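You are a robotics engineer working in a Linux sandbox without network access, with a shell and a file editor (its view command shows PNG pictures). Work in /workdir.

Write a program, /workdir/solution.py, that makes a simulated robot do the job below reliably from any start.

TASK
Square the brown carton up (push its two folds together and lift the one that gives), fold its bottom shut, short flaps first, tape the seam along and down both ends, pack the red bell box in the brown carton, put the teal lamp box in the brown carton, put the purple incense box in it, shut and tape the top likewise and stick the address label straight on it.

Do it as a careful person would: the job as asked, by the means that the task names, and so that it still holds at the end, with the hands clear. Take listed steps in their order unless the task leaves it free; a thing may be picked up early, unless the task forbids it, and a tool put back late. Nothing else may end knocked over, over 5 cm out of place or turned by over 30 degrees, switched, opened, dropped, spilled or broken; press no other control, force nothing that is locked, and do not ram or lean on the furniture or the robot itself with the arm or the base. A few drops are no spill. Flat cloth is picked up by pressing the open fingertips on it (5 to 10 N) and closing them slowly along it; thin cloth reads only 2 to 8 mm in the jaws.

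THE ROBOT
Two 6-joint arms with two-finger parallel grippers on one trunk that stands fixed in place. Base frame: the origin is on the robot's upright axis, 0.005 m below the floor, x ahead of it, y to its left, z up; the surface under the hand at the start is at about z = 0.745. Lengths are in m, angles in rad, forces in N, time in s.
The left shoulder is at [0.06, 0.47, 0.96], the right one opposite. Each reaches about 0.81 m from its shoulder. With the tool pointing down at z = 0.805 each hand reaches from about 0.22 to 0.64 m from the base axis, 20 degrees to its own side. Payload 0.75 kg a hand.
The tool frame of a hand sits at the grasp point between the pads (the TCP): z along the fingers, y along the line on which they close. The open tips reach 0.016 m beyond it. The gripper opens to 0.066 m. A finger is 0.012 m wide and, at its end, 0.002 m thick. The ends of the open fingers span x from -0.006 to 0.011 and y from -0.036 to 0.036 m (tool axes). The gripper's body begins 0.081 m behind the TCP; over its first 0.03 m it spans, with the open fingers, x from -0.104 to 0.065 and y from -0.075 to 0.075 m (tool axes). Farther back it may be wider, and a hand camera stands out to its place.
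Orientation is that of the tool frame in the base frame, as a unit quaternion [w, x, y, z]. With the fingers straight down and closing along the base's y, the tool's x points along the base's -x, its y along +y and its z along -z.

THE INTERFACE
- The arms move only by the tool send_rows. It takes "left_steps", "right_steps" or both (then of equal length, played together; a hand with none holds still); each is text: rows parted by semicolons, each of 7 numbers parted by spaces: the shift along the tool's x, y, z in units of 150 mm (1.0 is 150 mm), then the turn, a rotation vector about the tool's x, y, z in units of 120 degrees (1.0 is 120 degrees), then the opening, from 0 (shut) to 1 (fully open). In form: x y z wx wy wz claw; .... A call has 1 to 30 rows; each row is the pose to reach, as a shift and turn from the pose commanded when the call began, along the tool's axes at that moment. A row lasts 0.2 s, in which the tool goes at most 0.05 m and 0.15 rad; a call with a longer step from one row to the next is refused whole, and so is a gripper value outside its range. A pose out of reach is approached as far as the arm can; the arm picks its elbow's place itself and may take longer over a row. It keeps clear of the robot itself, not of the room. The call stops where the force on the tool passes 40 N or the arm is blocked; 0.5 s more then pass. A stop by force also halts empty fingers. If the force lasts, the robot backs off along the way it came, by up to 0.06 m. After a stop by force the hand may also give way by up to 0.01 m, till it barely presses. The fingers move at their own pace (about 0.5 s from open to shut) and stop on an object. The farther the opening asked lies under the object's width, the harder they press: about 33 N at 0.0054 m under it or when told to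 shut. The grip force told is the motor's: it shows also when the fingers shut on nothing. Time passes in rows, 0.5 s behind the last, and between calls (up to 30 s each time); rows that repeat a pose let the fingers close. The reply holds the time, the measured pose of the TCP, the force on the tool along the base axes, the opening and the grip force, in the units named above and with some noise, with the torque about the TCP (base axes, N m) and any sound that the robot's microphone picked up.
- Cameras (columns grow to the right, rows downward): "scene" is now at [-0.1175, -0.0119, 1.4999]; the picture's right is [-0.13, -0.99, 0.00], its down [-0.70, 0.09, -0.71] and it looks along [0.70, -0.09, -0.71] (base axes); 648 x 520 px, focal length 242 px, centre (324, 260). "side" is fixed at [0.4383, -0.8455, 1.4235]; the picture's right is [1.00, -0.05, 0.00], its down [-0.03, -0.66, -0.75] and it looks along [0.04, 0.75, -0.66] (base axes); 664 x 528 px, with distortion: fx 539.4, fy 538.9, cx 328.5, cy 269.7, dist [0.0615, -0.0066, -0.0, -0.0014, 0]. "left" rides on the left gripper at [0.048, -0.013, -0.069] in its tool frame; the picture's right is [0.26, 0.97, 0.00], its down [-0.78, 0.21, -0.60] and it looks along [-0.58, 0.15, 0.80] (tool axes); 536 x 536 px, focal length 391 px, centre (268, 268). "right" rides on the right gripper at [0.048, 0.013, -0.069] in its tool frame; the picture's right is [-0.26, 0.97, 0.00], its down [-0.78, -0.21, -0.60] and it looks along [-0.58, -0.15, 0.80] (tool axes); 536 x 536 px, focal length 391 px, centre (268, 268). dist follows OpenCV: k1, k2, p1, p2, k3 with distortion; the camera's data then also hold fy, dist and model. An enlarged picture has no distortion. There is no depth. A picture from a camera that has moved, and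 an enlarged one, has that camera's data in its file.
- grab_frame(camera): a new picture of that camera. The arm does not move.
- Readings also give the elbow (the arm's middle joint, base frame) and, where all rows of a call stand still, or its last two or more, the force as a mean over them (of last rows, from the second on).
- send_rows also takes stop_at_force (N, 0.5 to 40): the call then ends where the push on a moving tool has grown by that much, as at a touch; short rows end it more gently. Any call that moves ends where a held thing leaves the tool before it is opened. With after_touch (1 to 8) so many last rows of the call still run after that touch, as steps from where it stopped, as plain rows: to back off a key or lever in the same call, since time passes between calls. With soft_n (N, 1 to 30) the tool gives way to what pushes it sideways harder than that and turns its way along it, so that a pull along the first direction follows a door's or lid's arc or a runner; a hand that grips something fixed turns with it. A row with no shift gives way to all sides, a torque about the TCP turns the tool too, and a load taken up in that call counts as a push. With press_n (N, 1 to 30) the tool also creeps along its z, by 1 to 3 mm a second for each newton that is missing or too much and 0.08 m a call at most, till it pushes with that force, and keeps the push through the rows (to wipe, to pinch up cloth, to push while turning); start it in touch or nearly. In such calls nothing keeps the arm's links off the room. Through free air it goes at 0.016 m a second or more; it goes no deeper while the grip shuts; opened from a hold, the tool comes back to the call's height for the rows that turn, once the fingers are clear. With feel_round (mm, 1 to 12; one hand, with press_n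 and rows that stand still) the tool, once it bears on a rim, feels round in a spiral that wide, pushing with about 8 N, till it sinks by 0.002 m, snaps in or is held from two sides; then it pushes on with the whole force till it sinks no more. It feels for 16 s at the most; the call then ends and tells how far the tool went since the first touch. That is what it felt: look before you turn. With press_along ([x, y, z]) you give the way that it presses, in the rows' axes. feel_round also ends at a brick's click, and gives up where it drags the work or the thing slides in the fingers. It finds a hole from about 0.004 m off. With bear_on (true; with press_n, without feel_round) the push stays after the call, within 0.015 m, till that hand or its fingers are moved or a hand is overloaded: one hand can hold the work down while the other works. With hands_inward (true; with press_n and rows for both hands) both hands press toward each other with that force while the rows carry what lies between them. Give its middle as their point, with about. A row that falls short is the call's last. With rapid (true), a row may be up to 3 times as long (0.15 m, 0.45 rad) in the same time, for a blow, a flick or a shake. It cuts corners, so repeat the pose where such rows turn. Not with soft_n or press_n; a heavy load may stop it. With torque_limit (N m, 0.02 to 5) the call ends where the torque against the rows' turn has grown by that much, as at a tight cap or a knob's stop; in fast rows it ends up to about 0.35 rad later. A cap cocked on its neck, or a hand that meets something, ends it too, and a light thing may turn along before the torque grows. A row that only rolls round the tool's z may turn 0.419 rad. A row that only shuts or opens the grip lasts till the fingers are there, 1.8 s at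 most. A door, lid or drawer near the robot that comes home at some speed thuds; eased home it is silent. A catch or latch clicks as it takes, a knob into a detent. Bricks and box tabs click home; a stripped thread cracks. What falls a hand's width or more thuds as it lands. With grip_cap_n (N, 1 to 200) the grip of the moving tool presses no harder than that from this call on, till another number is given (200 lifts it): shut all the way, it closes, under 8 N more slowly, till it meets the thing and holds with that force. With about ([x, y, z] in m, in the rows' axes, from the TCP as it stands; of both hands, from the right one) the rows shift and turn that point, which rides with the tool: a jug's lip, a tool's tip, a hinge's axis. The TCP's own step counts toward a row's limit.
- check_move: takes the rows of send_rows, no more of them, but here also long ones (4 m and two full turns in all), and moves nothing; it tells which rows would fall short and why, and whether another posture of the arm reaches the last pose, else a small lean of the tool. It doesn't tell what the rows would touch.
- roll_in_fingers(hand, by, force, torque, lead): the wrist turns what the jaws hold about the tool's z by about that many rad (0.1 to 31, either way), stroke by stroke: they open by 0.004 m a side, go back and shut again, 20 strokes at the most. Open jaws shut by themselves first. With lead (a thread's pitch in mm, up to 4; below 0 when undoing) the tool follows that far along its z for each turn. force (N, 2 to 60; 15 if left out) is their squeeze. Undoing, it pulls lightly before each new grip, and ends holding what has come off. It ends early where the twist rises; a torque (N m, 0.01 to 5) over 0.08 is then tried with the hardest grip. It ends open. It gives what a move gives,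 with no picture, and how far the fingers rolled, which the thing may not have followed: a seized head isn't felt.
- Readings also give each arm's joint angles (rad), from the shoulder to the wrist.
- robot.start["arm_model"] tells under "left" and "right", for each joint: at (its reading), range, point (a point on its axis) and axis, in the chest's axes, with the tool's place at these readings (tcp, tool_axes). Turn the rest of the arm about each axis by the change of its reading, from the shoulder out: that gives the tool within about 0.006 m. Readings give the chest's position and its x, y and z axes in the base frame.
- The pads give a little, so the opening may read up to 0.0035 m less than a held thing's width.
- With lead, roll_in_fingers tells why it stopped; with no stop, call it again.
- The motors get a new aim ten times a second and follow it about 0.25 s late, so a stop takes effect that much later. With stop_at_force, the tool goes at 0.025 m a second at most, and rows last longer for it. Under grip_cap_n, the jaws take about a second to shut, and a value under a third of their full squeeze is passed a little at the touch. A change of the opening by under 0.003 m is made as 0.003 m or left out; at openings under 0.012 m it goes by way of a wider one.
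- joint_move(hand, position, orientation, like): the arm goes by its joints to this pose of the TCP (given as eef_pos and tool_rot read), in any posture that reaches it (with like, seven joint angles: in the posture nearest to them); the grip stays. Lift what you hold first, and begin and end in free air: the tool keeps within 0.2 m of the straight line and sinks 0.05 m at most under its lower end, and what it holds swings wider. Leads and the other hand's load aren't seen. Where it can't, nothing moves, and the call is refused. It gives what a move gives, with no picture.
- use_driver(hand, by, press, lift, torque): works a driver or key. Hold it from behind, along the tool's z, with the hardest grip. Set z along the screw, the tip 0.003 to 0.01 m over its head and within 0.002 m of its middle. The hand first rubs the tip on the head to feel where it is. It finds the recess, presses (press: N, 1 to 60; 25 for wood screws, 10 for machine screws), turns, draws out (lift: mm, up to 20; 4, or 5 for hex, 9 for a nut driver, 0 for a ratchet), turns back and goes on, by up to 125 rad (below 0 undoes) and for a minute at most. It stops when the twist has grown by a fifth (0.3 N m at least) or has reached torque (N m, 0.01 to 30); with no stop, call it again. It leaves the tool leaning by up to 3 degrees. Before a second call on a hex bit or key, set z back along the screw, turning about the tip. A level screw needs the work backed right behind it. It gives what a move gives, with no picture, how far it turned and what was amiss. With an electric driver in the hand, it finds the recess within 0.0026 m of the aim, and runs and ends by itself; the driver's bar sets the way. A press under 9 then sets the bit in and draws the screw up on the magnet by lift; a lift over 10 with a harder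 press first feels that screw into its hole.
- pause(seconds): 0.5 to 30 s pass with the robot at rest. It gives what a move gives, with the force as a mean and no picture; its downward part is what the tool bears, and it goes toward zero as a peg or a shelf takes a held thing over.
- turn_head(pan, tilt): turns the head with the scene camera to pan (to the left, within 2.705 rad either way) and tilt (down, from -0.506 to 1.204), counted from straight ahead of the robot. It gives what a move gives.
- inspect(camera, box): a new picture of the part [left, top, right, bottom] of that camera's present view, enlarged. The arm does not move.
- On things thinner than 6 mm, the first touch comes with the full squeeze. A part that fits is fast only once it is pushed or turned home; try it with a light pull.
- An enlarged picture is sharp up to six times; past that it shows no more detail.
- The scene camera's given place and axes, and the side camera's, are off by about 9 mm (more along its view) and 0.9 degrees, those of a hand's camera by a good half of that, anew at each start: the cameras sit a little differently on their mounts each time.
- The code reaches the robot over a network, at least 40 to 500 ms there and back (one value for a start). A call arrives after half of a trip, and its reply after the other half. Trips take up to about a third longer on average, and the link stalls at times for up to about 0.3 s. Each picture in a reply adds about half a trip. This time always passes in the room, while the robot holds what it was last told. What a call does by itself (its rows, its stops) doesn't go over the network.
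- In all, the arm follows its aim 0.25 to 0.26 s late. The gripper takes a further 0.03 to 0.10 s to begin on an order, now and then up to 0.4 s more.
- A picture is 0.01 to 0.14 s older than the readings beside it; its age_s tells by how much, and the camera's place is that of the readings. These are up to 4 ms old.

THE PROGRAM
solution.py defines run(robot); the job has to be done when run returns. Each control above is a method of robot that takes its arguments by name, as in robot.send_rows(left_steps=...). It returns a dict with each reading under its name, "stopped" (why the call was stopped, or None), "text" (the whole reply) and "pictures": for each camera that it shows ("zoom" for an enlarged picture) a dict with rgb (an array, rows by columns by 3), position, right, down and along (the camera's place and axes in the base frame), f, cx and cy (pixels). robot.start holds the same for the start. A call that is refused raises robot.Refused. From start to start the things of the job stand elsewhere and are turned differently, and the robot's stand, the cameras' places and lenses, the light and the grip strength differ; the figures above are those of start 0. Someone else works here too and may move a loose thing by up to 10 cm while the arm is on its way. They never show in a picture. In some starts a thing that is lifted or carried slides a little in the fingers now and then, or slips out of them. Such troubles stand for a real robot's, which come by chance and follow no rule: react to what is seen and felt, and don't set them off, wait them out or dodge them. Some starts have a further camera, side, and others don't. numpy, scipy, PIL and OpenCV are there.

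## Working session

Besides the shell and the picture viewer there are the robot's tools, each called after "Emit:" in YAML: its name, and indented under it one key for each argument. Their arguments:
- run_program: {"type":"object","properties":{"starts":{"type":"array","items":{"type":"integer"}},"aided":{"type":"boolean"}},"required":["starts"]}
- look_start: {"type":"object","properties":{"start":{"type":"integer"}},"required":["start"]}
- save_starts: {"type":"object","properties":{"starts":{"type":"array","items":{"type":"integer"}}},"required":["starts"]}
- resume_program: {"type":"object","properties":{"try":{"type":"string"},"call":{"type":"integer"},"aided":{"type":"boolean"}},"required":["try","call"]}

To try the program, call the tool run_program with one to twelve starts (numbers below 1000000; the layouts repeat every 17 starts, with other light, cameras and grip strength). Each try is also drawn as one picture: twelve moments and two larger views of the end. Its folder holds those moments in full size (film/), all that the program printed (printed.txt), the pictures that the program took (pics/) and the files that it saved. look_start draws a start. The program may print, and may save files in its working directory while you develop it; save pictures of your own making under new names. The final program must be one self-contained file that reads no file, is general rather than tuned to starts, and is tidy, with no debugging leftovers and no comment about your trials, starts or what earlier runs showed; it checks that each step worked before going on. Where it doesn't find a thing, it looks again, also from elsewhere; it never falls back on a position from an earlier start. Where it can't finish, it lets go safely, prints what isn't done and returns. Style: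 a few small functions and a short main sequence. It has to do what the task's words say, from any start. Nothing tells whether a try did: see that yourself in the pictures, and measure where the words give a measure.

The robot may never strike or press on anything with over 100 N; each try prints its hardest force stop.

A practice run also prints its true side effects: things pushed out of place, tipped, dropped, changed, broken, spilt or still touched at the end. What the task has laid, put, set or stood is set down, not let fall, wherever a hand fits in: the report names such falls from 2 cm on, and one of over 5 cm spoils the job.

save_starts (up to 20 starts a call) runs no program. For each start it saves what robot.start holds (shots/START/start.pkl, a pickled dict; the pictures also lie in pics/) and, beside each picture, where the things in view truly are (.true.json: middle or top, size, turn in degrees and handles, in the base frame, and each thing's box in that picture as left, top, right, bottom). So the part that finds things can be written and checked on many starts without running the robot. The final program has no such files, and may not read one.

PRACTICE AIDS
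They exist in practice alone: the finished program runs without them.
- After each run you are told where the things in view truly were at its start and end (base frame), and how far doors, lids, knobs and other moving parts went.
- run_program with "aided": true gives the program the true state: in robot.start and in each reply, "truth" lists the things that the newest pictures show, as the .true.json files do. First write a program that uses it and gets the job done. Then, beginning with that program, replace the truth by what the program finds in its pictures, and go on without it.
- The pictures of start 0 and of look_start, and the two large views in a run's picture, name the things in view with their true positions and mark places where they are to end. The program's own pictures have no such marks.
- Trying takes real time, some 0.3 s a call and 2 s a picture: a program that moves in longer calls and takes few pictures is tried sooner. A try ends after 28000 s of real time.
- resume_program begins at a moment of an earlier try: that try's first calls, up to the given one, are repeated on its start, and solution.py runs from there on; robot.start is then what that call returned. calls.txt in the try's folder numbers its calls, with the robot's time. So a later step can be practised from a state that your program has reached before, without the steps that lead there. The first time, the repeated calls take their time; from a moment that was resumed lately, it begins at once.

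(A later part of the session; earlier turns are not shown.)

```bash
cd /workdir; ./odd.sh 099 | grep -v "^\[1[0-5]\] " | cut -c1-230
```

```text
## 099_start37
[193] standing [0.87] moved[0 1] -0 40.7 45.2 err[4 68 0] -0 90 bbf=45 fbf=41 lbf=88 lw=88
[427] standing [0.85] moved[2 0] -0 41.4 45.5 err[-5 -73 0] 0 90 btf=41 ftf=46 lw=88 rtf=92
[490] tear_off:469: stopped in row 8 (right hand): 40 N
[492] tear_off:469: stopped (right hand): 40 N stopped (right hand): 40 N
[493] tear_off:469: stopped in row 4 (right hand): 40 N
[495] tear_off:469: stopped (right hand): 40 N stopped (right hand): 40 N
[496] tear_off:469: stopped in row 3 (right hand): 40 N
[498] tear_off:469: stopped (right hand): 40 N stopped (right hand): 40 N
[499] tear_off:469: stopped in row 4 (right hand): 40 N
FAILED Failed('a hand was stopped on its way') check:288 < recover:482 < send:474 < turn_joints:398 < tear_off:469 < tape_left_half:478 < lay_tape:491 [0.496, -0.105, 0.786] y-71.0 t90 lw=88
0:6 1:94 2:119 3:152 4:200 5:221 6:254 7:263 8:294 9:387 10:434 11:458
## 099_start41
[196] standing [0.82] moved[0 0] -0 39.8 46.1 err[4 69 0] 0 90 bbf=46 fbf=40 lbf=88 lw=89 rbf=92
[258] tear_off:469: stopped in row 7 (right hand): 40 N
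[260] tear_off:469: stopped (right hand): 40 N stopped (right hand): 40 N
[261] tear_off:469: stopped in row 4 (right hand): 40 N
[263] tear_off:469: stopped (right hand): 40 N stopped (right hand): 40 N
[264] tear_off:469: stopped in row 4 (right hand): 40 N
[266] tear_off:469: stopped (right hand): 40 N stopped (right hand): 40 N
[267] tear_off:469: stopped in row 3 (right hand): 40 N
FAILED Failed('a hand was stopped on its way') check:288 < recover:482 < send:474 < turn_joints:398 < tear_off:469 < tape_left_half:478 < lay_tape:491 [0.3, -0.154, 0.869] y-67.0 t90 lw=89
0:6 1:88 2:121 3:154 4:203 5:224
## 099_start42
[136] standing [0.81] moved[19 -2] -0 74.6 err[-1 0 1] 0 90
[196] standing [0.87] moved[-2 -1] -0 39.0 46.0 err[12 69 1] -0 90 bbf=46 fbf=40 lw=88
[262] tear_off:469: stopped in row 6 (right hand): 40 N
[264] tear_off:469: stopped (right hand): 40 N stopped (right hand): 40 N
[265] tear_off:469: stopped in row 3 (right hand): 40 N
[267] tear_off:469: stopped (right hand): 40 N stopped (right hand): 40 N
[268] tear_off:469: stopped in row 4 (right hand): 40 N
[270] tear_off:469: stopped (right hand): 40 N stopped (right hand): 40 N
[271] tear_off:469: stopped in row 3 (right hand): 40 N
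FAILED Failed('a hand was stopped on its way') check:288 < recover:482 < send:474 < turn_joints:398 < tear_off:469 < tape_left_half:478 < lay_tape:491 [0.314, -0.169, 0.867] y-71.0 t90 lw=88
0:6 1:89 2:122 3:156 4:203 5:224
## 099_start45
[139] standing [0.82] moved[22 -1] 0 80.6 err[-2 0 4] 0 90
[199] standing [0.81] moved[-2 1] 0 37.5 46.4 err[3 72 4] -0 90 bbf=46 fbf=40 lw=88
[268] tape gun [0.76] moved[11 -10] 13 err[0 0] 0
[286] lying [0.93] moved[3 -8] 1 92.2 err[-1 -6] -0 180
[382] purple incense box [0.57, 0.67] moved[-14 50] 16 0.036 err[-3 0] -2
[394] pick:554: left hand out of reach: row 2 (row 2: the arm can't take that pose from this posture; short by 0.007 m and 0.017 r
[412] NOT FOUND purple incense box []
[432] NOT FOUND purple incense box []
[451] NOT FOUND purple incense box []
[470] NOT FOUND purple incense box []
FAILED Failed('the purple incense box is not to be seen') find:303 < find_item:8 < pick:547 < put_in:579 < insist:328 < pack:601 [0.509, -0.197, 0.798] y-60.0 t90
0:6 1:92 2:125 3:157 4:206 5:227 6:261 7:270 8:299
## 099_start47
[114] lead:124: the left wrist leant on something, up to 4 N
[138] standing [0.81] moved[18 0] -1 75.3 err[3 -1 1] -0 90
[199] standing [0.76] moved[1 5] -0 39.4 46.7 err[7 69 1] -0 90 bbf=46 fbf=40 lw=88 rbf=93
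[288] lying [0.81] moved[3 -9] 2 92.2 err[0 -6] -0 180
[429] standing [0.83] moved[1 1] -0 40.8 46.2 err[0 -74 1] -0 90 btf=41 ftf=46 lw=88 rtf=93
TIGHT hold_shut:316 left q3 -3
TIGHT hold_shut:317 left q3 -3
[434] hold_shut:317: left hand out of reach: row 11 (row 11: the arm can't take that pose from this posture; short by 0.004 m and 
[435] hold_shut:317: left hand out of reach: row 2 (row 2: joint 4 at its end (1 is at the shoulder); short by 0.004 m and 0.0 rad
TIGHT hold_shut:320 left q3 -3 jerk -65
[436] hold_shut:320: left hand out of reach: row 1 (row 1: joint 4 at its end (1 is at the shoulder); short by 0.018 m and 0.017 r
[437] standing [0.79] moved[0 0] 0 49.9 53.3 err[4 -62 1] -0 90 btf=49 ftf=53 lw=88 rtf=93
TIGHT hold_shut:316 left q3 -4
TIGHT hold_shut:317 left q3 -4
[440] hold_shut:317: left hand out of reach: row 12 (row 12: the arm can't take that pose from this posture; short by 0.006 m and 
TIGHT hold_shut:320 left jerk -52
[442] hold_shut:320: left hand out of reach: row 1 (row 1: the arm can't take that pose from this posture; short by 0.007 m and 0.
[443] standing [0.81] moved[0 0] -0 54.6 54.7 err[6 -55 1] -1 90 btf=54 ftf=56 lw=88 rtf=93
[447] hold_shut:317: left hand out of reach: row 11 (row 11: the arm can't take that pose from this posture; short by 0.004 m and 
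TIGHT hold_shut:320 left jerk -52
[449] hold_shut:320: left hand out of reach: row 1 (row 1: the arm can't take that pose from this posture; short by 0.01 m and 0.0
[450] standing [0.75] moved[-9 17] -6 51.2 50.4 err[-2 -58 1] 0 90 btf=41 ftf=50 lw=88 rtf=93
TIGHT roll:422 right q4 -9
[482] roll:422: right hand out of reach: row 21 (row 21: joint 5 at its end (1 is at the shoulder); short by 0.012 m and 0.052 rad
TIGHT roll:422 right q4 -9
TIGHT roll:422 right q4 -9
TIGHT roll:422 right q4 -9
TIGHT roll:422 right q4 -8
[492] standing [0.85] moved[0 0] -0 53.9 53.2 err[-2 -56 1] 0 90 btf=53 ftf=53 lw=88 rtf=93
TIGHT roll:422 right q4 -10
[502] roll:422: right hand out of reach: row 21 (row 21: joint 5 at its end (1 is at the shoulder); short by 0.014 m and 0.052 rad
TIGHT roll:422 right q4 -10
TIGHT roll:422 right q4 -10
TIGHT roll:422 right q4 -10
TIGHT roll:422 right q4 -8
[512] standing [0.83] moved[2 0] 0 54.4 51.7 err[-2 -56 1] 0 90 btf=53 ftf=53 lw=88 rtf=93
TIGHT roll:422 right q4 -9
[522] roll:422: right hand out of reach: row 21 (row 21: joint 5 at its end (1 is at the shoulder); short by 0.011 m and 0.035 rad
TIGHT roll:422 right q4 -10
TIGHT roll:422 right q4 -10
TIGHT roll:422 right q4 -10
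TIGHT roll:422 right q4 -8
[532] standing [0.77] moved[2 0] 0 54.5 45.8 err[-2 -56 1] 0 90 btf=53 ftf=53 lw=88 rtf=93
TIGHT roll:422 right q4 -9
[542] roll:422: right hand out of reach: row 22 (row 22: joint 5 at its end (1 is at the shoulder); short by 0.014 m and 0.052 rad
TIGHT roll:422 right q4 -9
TIGHT roll:422 right q4 -9
TIGHT roll:422 right q4 -9
TIGHT roll:422 right q4 -8
[552] standing [0.75] moved[1 0] 0 54.4 45.8 err[-2 -56 1] 0 90 btf=53 ftf=53 lw=88 rtf=93
TIGHT roll:422 right q4 -9
[562] roll:422: right hand out of reach: row 21 (row 21: joint 5 at its end (1 is at the shoulder); short by 0.013 m and 0.052 rad
TIGHT roll:422 right q4 -9
TIGHT roll:422 right q4 -9
TIGHT roll:422 right q4 -9
TIGHT roll:422 right q4 -8
[572] standing [0.84] moved[2 0] 0 55.1 51.1 err[-2 -55 1] 0 90 btf=53 ftf=53 lw=88 rtf=93
FAILED Failed('the tape does not take') lay_tape:496 [0.45, -0.17, 0.791] y-76.0 t90 lw=88 rtf=93
0:6 1:90 2:124 3:157 4:206 5:227 6:263 7:272 8:301 9:389 10:456 11:477
## 099_start48
[196] standing [0.84] moved[-1 0] -0 38.4 46.1 err[11 69 2] 0 90 bbf=46 fbf=40 lbf=88 lw=88
[258] tear_off:469: stopped in row 6 (right hand): 40 N
[260] tear_off:469: stopped (right hand): 40 N stopped (right hand): 40 N
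[261] tear_off:469: stopped in row 3 (right hand): 40 N
[263] tear_off:469: stopped (right hand): 40 N stopped (right hand): 40 N
[264] tear_off:469: stopped in row 4 (right hand): 40 N
[266] tear_off:469: stopped (right hand): 40 N stopped (right hand): 40 N
[267] tear_off:469: stopped in row 3 (right hand): 40 N
FAILED Failed('a hand was stopped on its way') check:288 < recover:482 < send:474 < turn_joints:398 < tear_off:469 < tape_left_half:478 < lay_tape:491 [0.317, -0.164, 0.873] y-73.0 t90 lw=88
0:6 1:91 2:124 3:156 4:203 5:224
## 099_start49
[126] standing [0.84] moved[22 -2] -1 77.1 err[2 -1 -1] 0 90
[188] standing [0.83] moved[-1 2] -1 41.5 46.0 err[10 66 -1] 0 90 bbf=46 fbf=41 lw=88
[281] lying [0.95] moved[4 -8] 2 92.3 err[0 -7] -0 180
[434] standing [0.85] moved[0 0] -0 41.3 45.9 err[-1 -74 -2] 0 90 btf=41 ftf=46 lw=88 rtf=92
0:6 1:87 2:112 3:146 4:195 5:216 6:254 7:263 8:294 9:395 10:441 11:465 12:501 13:511 end:538
## 099_start50
[21] flat [0.38, 0.42, 0.6] moved[-16 -23] 4 err[10 -11] 2 0
[93] order board [0.56, 0.59] moved[-15 -29] -0
[94] red bell box [0.68] moved[-47 -40] 0 0.075 err[-24 -7] -1
[95] teal lamp box [0.66] moved[51 -42] 0 0.06 err[-29 -4] -1
[96] purple incense box [0.64] moved[4 -3] -2 0.036 err[-73 -6] -2
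[105] tape gun [0.48, 0.48, 0.76] moved[54 -63] 4 err[1 4] -1
[114] lying [0.64] moved[-2 -10] -0 0.3 err[-10 1] -0 0 lw=2
[121] lying [0.56, 0.56] moved[-4 -11] 1 0.282 err[-23 6] 1 0 lw=2
[128] lying [0.6, 0.67] moved[6 -2] -1 -0.214 err[-27 2] -1 0 lw=2
[136] lying [0.59, 0.59] moved[0 -1] -0 -0.657 err[-28 2] -1 0 lw=2
[153] lying [0.65] moved[47 -5] 1 72.0 err[-34 4] -1 0 lw=71
chose work_at (array([0.27, -0.04]), 24, 'az', -72) room -2 cpu 5
[155] lying [0.66] moved[-1 0] 0 71.7 err[-34 5] -1 0 lw=71
chose stand_up [-0.05, 14] room -2 cpu 0
[160] stand_up:179: right hand out of reach: row 11 (row 11: the arm would meet the robot's body; short by 0.005 m and 0.052 rad)
[176] standing [0.34, 0.45, 0.56] moved[44 -108] 14 71.8 err[-94 113 134] -30 0 bbf=-28 lw=90
[208] NOT FOUND standing [0.35, 0.48, 0.51, 0.41]
FAILED Failed('the standing is not to be seen') find:303 < find_standing:23 < shear:204 < set_square:221 [0.416, -0.36, 0.733] y-118.0 t0 bbf=-28 lw=90
0:6 1:106 2:154
```

```bash
cd /workdir && ls && wc -l dev/*.py && cat build.sh && sed -n 380,560p dev/stages.py
```

```text
__pycache__
brief.sh
build.sh
dev
final.py
mont.py
odd.sh
pics
runs
shots
show.sh
solution.py
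start0
tr.sh
    16 dev/calfit.py
    21 dev/calfit2.py
   496 dev/core.py
   266 dev/core_v1.py
   103 dev/dbg.py
    25 dev/diag.py
    15 dev/dry.py
    10 dev/ed.py
    12 dev/fk.py
    16 dev/handview.py
    85 dev/kin.py
     7 dev/kp.py
    19 dev/layouts.py
   111 dev/lib.py
    28 dev/ortho.py
    56 dev/plan.py
    60 dev/pnp.py
   141 dev/rec.py
    37 dev/servo.py
    21 dev/servofit.py
   354 dev/sight.py
   302 dev/sight_v1.py
   674 dev/stages.py
   158 dev/stages_v1.py
     3 dev/stub.py
  3036 total
#!/bin/bash
# assemble the final program as final.py
cd /workdir; (cat dev/core.py; echo; tail -n +2 dev/sight.py; echo; tail -n +2 dev/stages.py) > final.py; python3 -m py_compile final.py && wc final.py
        body.enter(body.right, [on_handle(gun, twist, 0.8).moved(height * Z) for height in (0.06, 0)])
        return twist

    (gun,), twist = approach(partial(find_gun, body), [body.gun], hover)
    if norm(gun.p - body.gun.p) > 0.03:
        body.gun = gun
    lift(body, gun, twist)


def show_gun(body, pitch=-22):
    body.enter(body.right, [tips(np.r_[body.top.at(0.25, 0)[:2], 1.15], aimed(body.top.v, pitch), 0)])


def take_gun(body):
    """Take the gun by its handle and let it swing in a light grip till it hangs nose down."""
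    arm = body.right
    body.insist(arm, lift_gun)
    show_gun(body, -33)
    for squeeze in (26, 20, 15, 12, 9.5, 200):
        body.send({arm: [arm.aim] * 4}, grip_cap_n=squeeze)
    carry(arm, held_gun(-14))


def find_held_gun(body):
    arm = body.right
    show_gun(body)
    body.check(arm.width > 0.012, "the tape gun is not in the hand")
    side, = body.find("tape gun in the hand", lambda side: gun_shape(side.turned(X, -90)), (arm.pose @ arm.gun).turned(X, 90), 0.02, 20)
    carry(arm, side.turned(X, -90).within(arm.pose))
    arm.held = arm.width / JAWS


def rolling(body, u, height, swing, pace=0.0025, push=(0, 0), tilt=0):
    """The roller in the seam's plane, with the gun's nose swung toward the carton's right end."""
    top, gun = body.top, body.right.gun
    R = rot(top.u, -tilt) @ rot(top.v, -swing) @ frame(-top.v, top.u) @ gun.R.T
    return Way(top.at(u, 0, height + CARD / 2) - R @ gun.at(*ROLLER), R, 0, pace, push[0] * top.u + push[1] * Z)


def roll(body, *rows):
    """Lead the roller, and count how often tape is heard to come off the roll."""
    before = body.heard.count("rip")
    body.go(body.right, *[rolling(body, *row) for row in rows])
    return body.heard.count("rip") - before if body.robot else np.inf


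def tape_right_half(body):
    """Press the roller on the right end till the tape takes, which may shift the carton, and roll up and on to the middle."""
    swing = -66 if body.lower == SHUT else -72
    roll(body, (0.22, 0.04, -20, FAST), (WALL + 0.02, -0.04, swing, STEADY), (WALL + 0.002, -0.04, swing, SLOW))
    for force in (7, 10, 14):
        roll(body, (WALL, -0.04, swing, SLOW, (-force, 0)))
        if body.heard:
            break
    roll(body, (WALL, -0.002, -73, 0.0025, (-force - 1, 0)))
    body.top = body.top.shifted(min(0, (body.right.pose @ body.right.gun).shifted(*ROLLER).within(body.top).p[0] - WALL), 0)
    rips = len(body.heard) + roll(body, (WALL, 0.012, -73, 0.0025, (-4, 0)), (WALL + 0.005, 0.036, -60, SLOW), (0.11, 0.026, -8, STEADY))
    return rips >= 2 and roll(body, *[(u, ROLLER_RADIUS, -8, 0.0025, (0, -9)) for u in (0.11, 0)]) >= 4


def on_left_end(arm, bite, depth, tilt):
    """The roller's row on the left end. It makes up for the gun's twist, which shows in how far it pries the jaws apart."""
    twist = np.clip((arm.width - arm.held * JAWS) / 0.0145, 0, 0.25)
    return bite - WALL, 0.17 * twist - depth - 0.15 * bite, 67 + np.degrees(twist) + 150 * bite, 0.002, (0, 0), tilt


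def tape_left_end(body, stance):
    """The left hand presses on the far flap while the roller bites into the left end till the tape takes, and goes down."""
    (tilt, u, yaw, pitch), top = stance, body.top
    press = tips(top.at(u, 0.066, 0.004), aimed(rot(Z, -yaw) @ top.u, pitch) @ rot(Z, -30), 0, SLOW, -17 * Z)
    above = press.moved(0.03 * Z + 0.01 * (top.v - top.u))
    roll(body, (-END, 0.024, 0, SLOW), (-WALL, 0.026, 35, STEADY, (0, 0), tilt), (-WALL - 0.008, 0.008, 56, STEADY, (0, 0), tilt))
    body.enter(body.left, [above, press])
    body.go(body.left, press)
    bite = 0.003
    for depth in (0.007, 0.036):
        whole, bite = "snap" not in body.heard, bite + 0.002
        while bite < 0.05 and not roll(body, on_left_end(body.right, bite, depth, tilt)):
            bite += 0.003
    roll(body, on_left_end(body.right, -0.004, depth, tilt))
    body.go(body.left, above)
    body.park(body.left)
    return whole and bite < 0.05


def tear_off(body):
    """Raise the stretched arm by its shoulder, and only then fold its elbow: their joint friction would read as a blow."""
    arm = body.right
    for shoulder, elbow in [(0, -0.02), (-0.55, -0.01), (0.01, 0.35)]:
        body.turn_joints(arm, np.linspace(arm.target, arm.target + [0, shoulder, elbow, 0, 0, 0], 3 + int(40 * abs(shoulder + elbow))))
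    roll(body, (0.1, 0.13, 0, STEADY))


def tape_left_half(body):
    body.go(body.left, body.left.goal.moved(0.04 * Z - 0.03 * body.top.u))
    body.park(body.left)
    rips = roll(body, (-0.106, ROLLER_RADIUS, -8, 0.0025, (0, -9)))
    ended = body.best(tape_left_end, itertools.product((0, -6, 6, -12, 12), (-0.07, -0.085), (35, 43, 27), (38, 30)))
    tear_off(body)
    return rips >= 4 and ended


def lay_tape(body):
    """Lay one unbroken strip up the right end, along the seam and down the left end, while the left hand holds the flaps."""
    for _ in range(5):
        find_held_gun(body)
        if abs(slid(body.right)) > 0.012:
            for step in (return_gun, take_gun, find_held_gun):
                step(body)
        find_standing(body, body.top, FOLDED)
        body.heard = []
        if tape_right_half(body) and tape_left_half(body):
            return
        body.together([[arm.goal.moved(0.06 * Z, STEADY) for arm in body.arms]])
        show_gun(body)
        hold_shut(body)
    raise Failed("the tape does not take")


def lower_gun(body, twist):
    arm, grasp = body.right, on_handle(body.gun.shifted(0.005 - slid(body.right), 0), twist, 0)
    hanging = arm.load
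    carry(arm, held_gun(25))
    arm.load = np.vstack([hanging, arm.load])
    body.enter(arm, [grasp.moved(0.2 * Z), grasp])
    arm.load = np.zeros((0, 4))
    body.go(arm, grasp.moved(0.08 * Z, STEADY), grasp.moved(0.003 * Z, SLOW))
    arm.weight = 0.0
    body.go(arm, grasp._replace(grip=0.8).moved(0.1 * Z, STEADY))


def return_gun(body):
    body.best(lower_gun, TWISTS)
    body.blocks.update(gun_blocks(*find_gun(body, body.gun)))
    find_standing(body, body.top, FOLDED)


def seal(body):
    for step in (fold_flaps, take_gun, lay_tape, return_gun):
        step(body)


# ---------------------------------------------------------------- packing

ASIDE = 0.13


def pick(body, arm, item, guess, grasps, further):
    """Take an item by the best of some grasps (rise, quarter turn, twist, pitch) and go on through further waypoints."""
    def plan(found, grasp):
        (place, height), (rise, quarter, twist, pitch) = found, grasp
        length, width, _ = 2 * item_shape(item, *found)[0][2]
        bite = Place(np.array([(0.025 - length / 2) * bool(twist), 0, 0.85 * height - 0.011 + rise]), np.eye(3))
        held = place.turned(Z, quarter * (length == width)) @ bite
        way = tips(held.p, rot(Z, twist) @ aimed(arm.side * held.u, pitch), min(1, (width + 0.014) / JAWS), SLOW)
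        return [way.moved(0.05 * Z), way, *further(way._replace(grip=0), bite, pitch, height)]

    def follow(body, ways):
        body.enter(getattr(body, arm.name), ways)
        body.go(getattr(body, arm.name), *ways)

    def hover(*found):
        grasp = body.choose(lambda double, grasp: follow(double, plan(found, grasp)), grasps)
        body.enter(arm, plan(found, grasp))
        return grasp

    find = partial(find_item, body, item)
    found, grasp = approach(find, find(guess), hover)
    ways = plan(found, grasp)
    body.go(arm, *ways[:2])
    body.open(arm, 0, 12)
    if body.robot and arm.width < 0.025:
        grasps.remove(grasp)
        raise Failed(f"the {item.name} is not in the hand")
    body.go(arm, *ways[2:])


def pass_on(body, item, guess, grasps):
    """The left hand brings an item from the board to where the right hand reaches it."""
    def further(grasp, bite, pitch, _):
        down = tips((relay @ bite).p, aimed(relay.u, pitch), 0, SLOW)
```

```bash
cd /workdir && cat dev/core.py
```

```text
import copy
import itertools
import re
from contextlib import suppress
from functools import partial
from typing import NamedTuple

import cv2
import numpy as np
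from scipy.optimize import least_squares
from scipy.spatial.transform import Rotation

X, Y, Z = np.eye(3)


class Failed(Exception):
    """A step of the job could not be done."""


# ---------------------------------------------------------------- geometry

def norm(v):
    return np.linalg.norm(v, axis=-1)


def unit(v):
    return np.asarray(v, float) / norm(v)[..., None]


def turn(vector):
    vector = np.array(vector, float)
    return Rotation.from_rotvec(vector.reshape(-1, 3)).as_matrix().reshape(*vector.shape, 3)


def rot(axis, degrees):
    return turn(unit(axis) * np.radians(degrees))


def rotvec(R):
    return Rotation.from_matrix(R).as_rotvec()


def frame(z, y):
    """Tool axes with the fingers along z that close along y."""
    z = unit(z)
    y = unit(y - z * (y @ z))
    return np.column_stack([np.cross(y, z), y, z])


def aimed(direction, pitch):
    """Tool axes that point along a level direction, pitch degrees downward, with level jaws."""
    side = np.cross(Z, direction)
    return rot(side, pitch) @ frame(direction, side)


class Place(NamedTuple):
    """Where a thing is. For things on the table u points to the right and v away from the robot."""
    p: np.ndarray
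    R: np.ndarray
    u = property(lambda self: self.R[:, 0])
    v = property(lambda self: self.R[:, 1])

    def at(self, u, v, w=0.0):
        return self.p + self.R @ [u, v, w]

    def shifted(self, u, v, w=0.0, yaw=0.0):
        return Place(self.at(u, v, w), self.R @ rot(Z, yaw))

    def turned(self, axis, degrees):
        return Place(self.p, self.R @ rot(axis, degrees))

    def nudged(self, change):
        """This place shifted and turned (by a rotation vector) along its own axes."""
        return Place(self.at(*change[:3]), self.R @ turn(change[3:]))

    def __matmul__(self, inner):
        return Place(self.at(*inner.p), self.R @ inner.R)

    def within(self, outer):
        return Place((self.p - outer.p) @ outer.R, outer.R.T @ self.R)

    def block(self, low, high):
        """The block that spans low to high in this place's axes."""
        return self.at(*np.add(low, high) / 2), self.R, np.subtract(high, low) / 2


BASE = Place(np.zeros(3), np.eye(3))


def clearance(centres, radii, blocks):
    """The least gap between balls (by rows of a path) and blocks."""
    middles, axes, halves = map(np.array, zip(*blocks))
    outside = np.abs(np.einsum("nkbi,bij->nkbj", centres[:, :, None] - middles, axes)) - halves
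    gaps = norm(np.maximum(outside, 0)) + np.minimum(outside.max(axis=-1), 0)
    return (gaps - radii[:, None]).min(axis=(1, 2))


# ---------------------------------------------------------------- arms

UPPER, FORE, HAND = np.array([0.06, 0, 0.3]), 0.3, 0.1997
TOOL = np.array([[0, 0, 1], [0, 1, 0], [-1, 0, 0.0]])
LOWEST = np.array([-3.054, -1.815, 0.035, -3.054, -1.832, -3.054])
HIGHEST = np.array([3.054, 1.221, 3.106, 3.054, 2.199, 3.054])
NEAREST, FARTHEST = 0.135, 0.599
PARKED = np.array([0.2, -0.2, 1.6, 0, 1.1, 0])
JAWS = 0.066
FAST, STEADY, SLOW = 0.025, 0.012, 0.006
# A joint comes to rest off its command by its sag (linear in the levers of elbow,
# wrist, hand and camera) and by its friction, which grows with that sag.
SAG = np.array([[0, 0, 0, 0], [0.0334, -0.0033, 0.0276, -0.0035], [0, -0.0027, 0.028, -0.0077],
                [0, 0, 0.0728, 0.0118], [0, 0, 0.0233, 0.0118], [0, 0, 0, 0.025]])
BIAS = np.array([0, 0.0078, -0.0025, 0, 0, 0])
FRICTION = np.array([0.0028, 0.0107, 0.0053, 0.0032, 0.0043, 0.0038])
LOAD_FRICTION = np.array([0, 0.593, 0.384, 0, 0, 0])
STIFFNESS = np.array([170, 170, 300, 60, 150, 18.0])
# The hand as balls (x, y, z, radius) in the tool's axes: fingers, rail, cameras, wrist.
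HAND_BALLS = np.array(
    [[x, side * y, z, r] for x, y, z, r in [(0.003, 0.002, 0.012, 0.005), (0.003, 0.008, -0.012, 0.012),
                                            (-0.008, 0.016, -0.045, 0.013), (0.016, 0.016, -0.045, 0.013),
                                            (-0.008, 0.063, -0.088, 0.014), (0.013, 0.063, -0.088, 0.014),
                                            (0.003, 0.025, -0.095, 0.025)] for side in (1, -1)]
    + [[0.054, 0.015, -0.08, 0.013], [0.054, -0.015, -0.08, 0.013], [-0.08, 0, -0.105, 0.026],
       [-0.045, 0, -0.115, 0.025], [0, 0, -0.135, 0.035], [0, 0, -0.2, 0.04]])


class Way(NamedTuple):
    """A waypoint: true tool pose, opening on the way there, force to press with and metres a row."""
    p: np.ndarray
    R: np.ndarray
    grip: float
    pace: float = FAST
    push: np.ndarray = np.zeros(3)

    def moved(self, shift, pace=FAST):
        return Way(self.p + shift, self.R, self.grip, pace)


def tips(point, R, grip, pace=FAST, push=np.zeros(3), finger=0):
    """The waypoint that puts the fingertips' middle (or one finger, +1 or -1) on a point."""
    return Way(point - R @ [0.003, finger * grip * JAWS / 2, 0.016], R, grip, pace, push)


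def rows_between(a, b):
    return int(np.ceil(max(norm(b.p - a.p) / b.pace, norm(rotvec(a.R.T @ b.R)) / (0.04 + 4 * b.pace), 1e-6)))


def between(a, b, rows):
    """Places, axes and pushes from waypoint a (left out) to b."""
    share = np.arange(1, rows + 1)[:, None] / rows
    return a.p + share * (b.p - a.p), a.R @ turn(share * rotvec(a.R.T @ b.R)), a.push + share * (b.push - a.push)


class Arm:
    """One arm: its true pose, and the commands that bring it to a true pose."""
    shoulder = property(lambda self: self.stand + [0.06, 0.47 * self.side, 0.96])

    def __init__(self, name, reply):
        self.name = name
        self.side = 1 if name == "left" else -1
        self.signs = np.array([-self.side, 1, 1, -self.side, 1, -self.side])
        self.offsets, self.stand = np.zeros(6), np.zeros(3)
        self.weight, self.load, self.taken = 0.0, np.zeros((0, 4)), None
        self.grip = self.held = min(1.0, reply[name + "_width"] / JAWS)
        self.read(reply)
        self.halt()

    def read(self, reply):
        w, x, y, z = reply[self.name + "_tool_rot"]
        self.told = Place(self.stand + reply[self.name + "_eef_pos"], Rotation.from_quat([x, y, z, w]).as_matrix())
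        self.q = np.delete(reply[self.name + "_joint angles"], 2) * self.signs
        if abs(self.q[4]) > 0.1:
            self.q = self.angles(self.told.p[None], self.told.R[None], self.q)[0]
        self.width = reply[self.name + "_width"]
        self.force = np.array(reply[self.name + "_wrist_force"])

    def halt(self):
        """Aim at staying where the arm is."""
        self.target, self.heading = self.q + self.offsets, np.zeros(6)
        self.aim, = self.commands(self.target[None], np.zeros((1, 3)))

    def reach(self, p, R):
        return norm(p - HAND * R[..., 2] - self.shoulder)

    @property
    def pose(self):
        return Place(*self.chain(self.q + self.offsets)[:2])

    @property
    def lag(self):
        return self.pose.p - self.goal.p

    @property
    def goal(self):
        return Way(*self.chain(self.target)[:2], self.grip, FAST, self.push)

    def chain(self, q):
        """Tool place and axes, each joint's axis, the elbow and the wrist at joint angles q."""
        q = np.moveaxis(q, -1, 0)[..., None]
        waist = turn(q[0] * Z)
        elbow = self.shoulder + waist @ turn(q[1] * Y) @ UPPER
        fore = waist @ turn((q[1] + q[2] - np.pi / 2) * Y)
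        wrist = elbow + FORE * fore[..., 0]
        rolled = fore @ turn(q[3] * X)
        hand = rolled @ turn(q[4] * Y) @ turn(q[5] * X)
        axes = [waist[..., 2], waist[..., 1], waist[..., 1], fore[..., 0], rolled[..., 1], hand[..., 0]]
        return wrist + HAND * hand[..., 0], hand @ TOOL, np.stack(axes, axis=-2), elbow, wrist

    def angles(self, p, R, before):
        """The joint angles along a path of tool poses, going on from the angles before."""
        wrist = p - HAND * R[..., 2] - self.shoulder
        upper, bend = norm(UPPER), np.arctan2(UPPER[0], UPPER[2])
        far = np.clip(norm(wrist), 0.02, upper + FORE - 1e-6)
        waist = np.arctan2(wrist[:, 1], wrist[:, 0])
        lift = np.arctan2(norm(wrist[:, :2]), wrist[:, 2]) - bend
        lift -= np.arccos((upper ** 2 + far ** 2 - FORE ** 2) / (2 * upper * far))
        elbow = np.pi + bend - np.arccos((upper ** 2 + FORE ** 2 - far ** 2) / (2 * upper * FORE))
        M = turn(np.outer(np.pi / 2 - lift - elbow, Y)) @ turn(np.outer(-waist, Z)) @ R @ TOOL.T
        plain = np.arctan2(M[:, 1, 0], -M[:, 2, 0])
        roll = np.unwrap(np.r_[before[3], plain], period=np.pi)[1:]
        tilt = np.arccos(np.clip(M[:, 0, 0], -1, 1)) * np.cos(roll - plain)
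        spin = np.unwrap(np.r_[before[5], np.arctan2(M[:, 0, 1], M[:, 0, 2]) + roll - plain])[1:]
        return np.column_stack([waist, lift, elbow, roll, tilt, spin])

    def room(self, p, R, q, planning=True):
        """How far a path stays from the ends of the arm's reach and joints, in metres (a radian as 0.1)."""
        reach, motors = self.reach(p, R), q - self.offsets
        jerk = planning * np.abs(np.diff(q, axis=0, prepend=q[:1])).max()
        return min((FARTHEST - 0.01 * self.weight - reach.max()) / (1 + 0.5 * self.weight), reach.min() - NEAREST, 0.1 * (0.9 - jerk),
                   0.1 * np.minimum(motors - LOWEST, HIGHEST - motors).min() - 0.003)

    def posture(self, ways):
        """The joint angles at the first waypoint from which the arm follows them all best."""
        parts = [between(a, b, rows_between(a, b)) for a, b in zip(ways[:1] + ways, ways)]
        p, R, _ = map(np.concatenate, zip(*parts))
        paths = [self.angles(p, R, [0, 0, 0, roll, 0, 0]) for roll in (-np.pi / 2, np.pi / 2)]
        return max(paths, key=lambda q: min(self.room(p, R, q), 0.02) - 0.001 * norm(q[0] - self.target))[0]

    def balls(self, q, loaded=True):
        """Balls round the hand, its load and the forearm along a joint path."""
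        p, R, _, elbow, wrist = self.chain(q)
        balls = np.vstack([HAND_BALLS, self.load[:None if loaded else 0]])
        balls[:8, 1] += np.sign(balls[:8, 1]) * self.grip * JAWS / 2
        forearm = wrist[:, None] + np.linspace(0.2, 1, 5)[:, None] * (elbow - wrist)[:, None]
        return np.hstack([p[:, None] + balls[:, :3] @ R.transpose(0, 2, 1), forearm]), np.r_[balls[:, 3], [0.035] * 5]

    def commands(self, q, push):
        """The poses to ask for so that the true joints follow q and the tool presses with push."""
        p, R, axes, elbow, wrist = self.chain(q)
        shoulder = np.broadcast_to(self.shoulder, p.shape)
        joints = np.stack([shoulder, shoulder, elbow, wrist, wrist, wrist], axis=1)
        levers = [spot[:, None] - joints for spot in (elbow, wrist, wrist + 0.1 * R[..., 2])] + [-0.1 * R[:, None, :, 0]]
        sag = sum(share * np.cross(lever, axes)[..., 2] for share, lever in zip(SAG.T, levers))
        effort = (np.cross(axes, p[:, None] - joints) * (push + self.weight * Z)[:, None]).sum(axis=-1) / STIFFNESS
        headings = []
        for change in np.diff(q, axis=0, prepend=self.target[None]):
            self.heading = np.clip(self.heading + change / 0.002, -1, 1)
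            headings.append(self.heading)
        self.target, self.push = q[-1], push[-1]
        friction = np.array(headings) * (FRICTION + LOAD_FRICTION * np.abs(sag))
        asked = q - self.offsets - sag - BIAS + effort + friction
        return list(map(Place, *self.chain(asked)[:2]))


class Body:
    """The robot with both arms. Without a robot it only rehearses and notes the room that it had."""
    arms = property(lambda self: (self.left, self.right))

    def __init__(self, robot):
        self.robot = robot
        self.left, self.right = Arm("left", robot.start), Arm("right", robot.start)
        self.blocks = {"platform": BASE.block((-0.5, -0.6, 0), (0.175, 0.6, 0.833)),
                       "mast": BASE.block((-0.3, -0.1, 0), (-0.06, 0.1, 1.6)),
                       "left shoulder": BASE.block((0, 0.41, 0), (0.12, 0.53, 0.98)),
                       "right shoulder": BASE.block((0, -0.53, 0), (0.12, -0.41, 0.98))}
        self.work = []
        self.room, self.heard = np.inf, []

    def call(self, control, **arguments):
        reply = getattr(self.robot, control)(**arguments)
        self.heard += re.findall(r"\b(?:rip|snap)\b", reply["text"])
        if "left_eef_pos" in reply:
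            self.left.read(reply)
            self.right.read(reply)
        return reply

    def check(self, holds, trouble):
        if self.robot and not holds:
            raise Failed(trouble)

    def forget(self, *names):
        self.blocks = {name: block for name, block in self.blocks.items() if name not in names}

    def other(self, arm):
        return self.left if arm is self.right else self.right

    def rehearse(self, step, *arguments):
        """The least room, in metres, that the arms would have in a step; below zero it cannot be done."""
        double = copy.copy(self)
        double.robot, double.room, double.blocks = None, np.inf, dict(self.blocks)
        double.left, double.right = copy.copy(self.left), copy.copy(self.right)
        with suppress(Failed):
            step(double, *arguments)
        return double.room

    def choose(self, step, options):
        """The first of the options that leaves ample room in a step, or else the one that leaves most."""
        best, widest = None, -0.003
        for option in options:
            room = self.rehearse(step, option)
            if room > widest:
                best, widest = option, room
            if widest > 0.012:
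                break
        if best is None:
            self.room = -1
            raise Failed("there is no place where the arms can work")
        return best

    def best(self, step, options):
        return step(self, self.choose(step, options))

    def insist(self, arm, step, *arguments):
        """Do a step. Where a thing slips or the hand is stopped, let go, draw back and begin it again."""
        for _ in range(3 if self.robot else 0):
            with suppress(Failed):
                return step(self, *arguments)
            self.withdraw(arm)
        return step(self, *arguments)

    def withdraw(self, arm):
        """Put what the hand still holds back where it was taken, let go and park."""
        if arm.taken and arm.width > 0.002:
            with suppress(Failed):
                self.go(arm, arm.taken.moved(max(0, arm.goal.p[2] - arm.taken.p[2]) * Z, STEADY), arm.taken.moved(0, SLOW))
        arm.weight, arm.load = 0.0, np.zeros((0, 4))
        self.open(arm, min(1, max(arm.grip, arm.held) + 0.2))
        with suppress(Failed):
            self.go(arm, arm.goal.moved(0.04 * (Z - arm.goal.R[:, 2]), STEADY))
        self.park(arm)

    def gaps(self, arm, q, working=False):
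        """How far an arm stays from the things and the other arm along a joint path. At work its fingers may touch."""
        centres, radii = arm.balls(q)
        centres, radii, work = (centres[:, 4:], radii[4:], []) if working else (centres, radii, self.work)
        others, sizes = self.other(arm).balls(self.other(arm).target[None])
        apart = norm(centres[:, :, None] - others) - radii[:, None] - sizes
        return np.minimum(apart.min(axis=(1, 2)), clearance(centres, radii, [*self.blocks.values(), *work]))

    def route(self, arm, last):
        """A joint path to the angles last that keeps off the things, the work and the other arm."""
        first, chance = arm.target, np.random.default_rng(0)
        vias = first + np.sort(chance.random((1500, 2, 6)), axis=1) * (last - first)
        vias += chance.normal(size=(1500, 2, 6)) * chance.random((1500, 1, 1)) * [0.4, 0.7, 0.7, 0.2, 0.5, 0]
        vias = np.clip(vias, LOWEST + 0.2, HIGHEST - 0.2)
        plans = [np.array([first, last])] + [np.array([first, *via, last]) for via in vias]
        ends = self.gaps(arm, plans[0])
        paces = np.array([0.06, 0.06, 0.07, 0.11, 0.11, 0.13])
        best, widest = None, -np.inf
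        for plan in sorted(plans, key=lambda plan: norm(np.diff(plan, axis=0) / paces).sum()):
            q = np.vstack([np.linspace(a, b, int(norm((b - a) / paces)) + 2)[1:] for a, b in zip(plan, plan[1:])])
            rows = np.arange(len(q))
            wanted = np.minimum(0.03, np.minimum(ends[0] + 0.003 * rows, ends[1] + 0.003 * rows[::-1]) - 0.002)
            spare = min((self.gaps(arm, q) - wanted).min(), arm.room(*arm.chain(q)[:2], q) + 0.003)
            if spare > widest:
                best, widest = q, spare
            if spare >= 0:
                break
        if widest < -0.015:
            raise Failed(f"the {arm.name} arm finds no free way")
        return best

    def enter(self, arm, ways):
        """Go through free air to the first waypoint, in a posture that suits the others too."""
        last = arm.posture(ways)
        self.open(arm, ways[0].grip)
        self.allow(arm, ways[0].p[None], ways[0].R[None], last[None])
        self.swing(arm, last)

    def enter_both(self, pairs):
        for arm, *ways in zip(self.arms, *pairs):
            self.enter(arm, ways)

    def park(self, arm):
        self.swing(arm, PARKED * [-arm.side, 1, 1, 1, 1, 1])

    def swing(self, arm, last):
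        for _ in range(3 if self.robot else 0):
            self.turn_joints(arm, self.route(arm, last))
            self.settle(arm)
            if np.abs(arm.q + arm.offsets - last).max() < 0.5:
                break
            arm.halt()
            self.settle(arm)
        self.check(norm(arm.pose.p - arm.chain(last)[0]) < 0.04, f"the {arm.name} hand does not get to its work")
        arm.target = arm.target if self.robot else last

    def turn_joints(self, arm, q):
        self.send({arm: arm.commands(q, np.zeros((len(q), 3)))})

    def settle(self, arm, stopped=False):
        """Bring the motors to their aim by a joint move, since rows count from a command that drifts and that a stop resets."""
        x, y, z, w = Rotation.from_matrix(arm.aim.R).as_quat().tolist()
        with suppress(self.robot.Refused):
            stopped = self.call("joint_move", hand=arm.name, position=(arm.aim.p - arm.stand).tolist(), orientation=[w, x, y, z],
                                like=np.insert(arm.q * arm.signs, 2, 0).tolist())["stopped"]
        arm.aim = arm.told if stopped else arm.aim

    def allow(self, arm, p, R, q):
        self.check(arm.room(p, R, q, planning=False) > -0.012, f"the {arm.name} hand cannot reach its work")
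        if not self.robot:
            gap = self.gaps(arm, q, working=True).min()
            self.room = min(self.room, arm.room(p, R, q), max(gap, gap / 4))
            if self.room < -0.003:
                raise Failed("there is no room")

    def move(self, ways):
        """Lead the arms together through their lists of waypoints; the jaws change while they stand."""
        parts, last = {arm: [] for arm in ways}, {arm: arm.goal for arm in ways}
        for ends in zip(*ways.values()):
            ends = dict(zip(ways, ends))
            for arm, end in ends.items():
                if end.grip != arm.grip:
                    self.follow(parts)
                    self.open(arm, end.grip)
            rows = max(rows_between(last[arm], ends[arm]) for arm in ways)
            for arm in ways:
                parts[arm].append(between(last[arm], ends[arm], rows))
            last = ends
        self.follow(parts)

    def go(self, arm, *ways):
        self.move({arm: ways})

    def together(self, pairs):
        self.move(dict(zip(self.arms, zip(*pairs))))

    def follow(self, parts):
        commands = {}
        for arm in filter(parts.get, parts):
            p, R, push = map(np.concatenate, zip(*parts[arm]))
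            q = arm.angles(p, R, arm.target)
            self.allow(arm, p, R, q)
            commands[arm], parts[arm] = arm.commands(q, push), []
        if commands:
            self.send(commands)

    def open(self, arm, grip, force=200):
        if grip != arm.grip:
            arm.grip = grip
            self.send({arm: [arm.aim]}, grip_cap_n=force)
            arm.held, arm.taken = arm.width / JAWS, None if grip else arm.goal

    def wait(self, seconds):
        if self.robot:
            self.call("pause", seconds=seconds)

    def send(self, commands, **options):
        """Send the arms' commanded poses. Friction reads as force, most in a stretched arm, so a stop or two are gone past."""
        rows, stops = cut_rows(commands) if self.robot else [], 0
        for arm in [] if self.robot else commands:
            arm.q = arm.target - arm.offsets
        while rows:
            for arm, poses in zip(commands, zip(*rows[:30])):
                numbers = [np.r_[(p - arm.aim.p) @ arm.aim.R / 0.15, np.degrees(rotvec(arm.aim.R.T @ R)) / 120, arm.grip]
                           for p, R in poses]
                options[arm.name + "_steps"] = ";".join(" ".join(f"{x:.5f}" for x in row) for row in numbers)
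            stopped = self.call("send_rows", **options)["stopped"] or ""
            done = int((re.findall(r"row (\d+)", stopped) or [30])[0])
            for arm, pose in zip(commands, rows[:max(done, 1)][-1]):
                arm.aim = pose
            if stopped:
                stops += 1
                stretched = any(arm.name in stopped and arm.reach(*arm.pose) > 0.45 for arm in self.arms)
                self.recover([] if "grip_cap_n" in options or "force" in stopped and stops <= 1 + 2 * stretched else commands)
            rows = cut_rows(dict(zip(commands, zip(*rows[done:])))) if stopped else rows[done:]

    def recover(self, blocked):
        for arm in blocked:
            arm.halt()
        for arm in self.arms:
            self.settle(arm, stopped=True)
        self.check(not blocked, "a hand was stopped on its way")


def cut_rows(commands):
    """The arms' commanded poses in rows that the robot takes, and in short ones where an arm is nearly stretched."""
    def length(arm, a, b):
        stretch = abs(arm.reach(*a) - arm.reach(*b)) / max(0.002, 0.15 * (0.575 - 0.008 * arm.weight - arm.reach(*a)))
        return max(norm(b.p - a.p) / 0.048, norm(rotvec(a.R.T @ b.R)) / 0.147, stretch)

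    rows, last = [], [arm.aim for arm in commands]
    for poses in zip(*commands.values()):
        n = 1 + int(max(map(length, commands, last, poses)))
        rows += zip(*[map(Place, *between(Way(*a, 0), Way(*b, 0), n)[:2]) for a, b in zip(last, poses)])
        last = poses
    return rows
```

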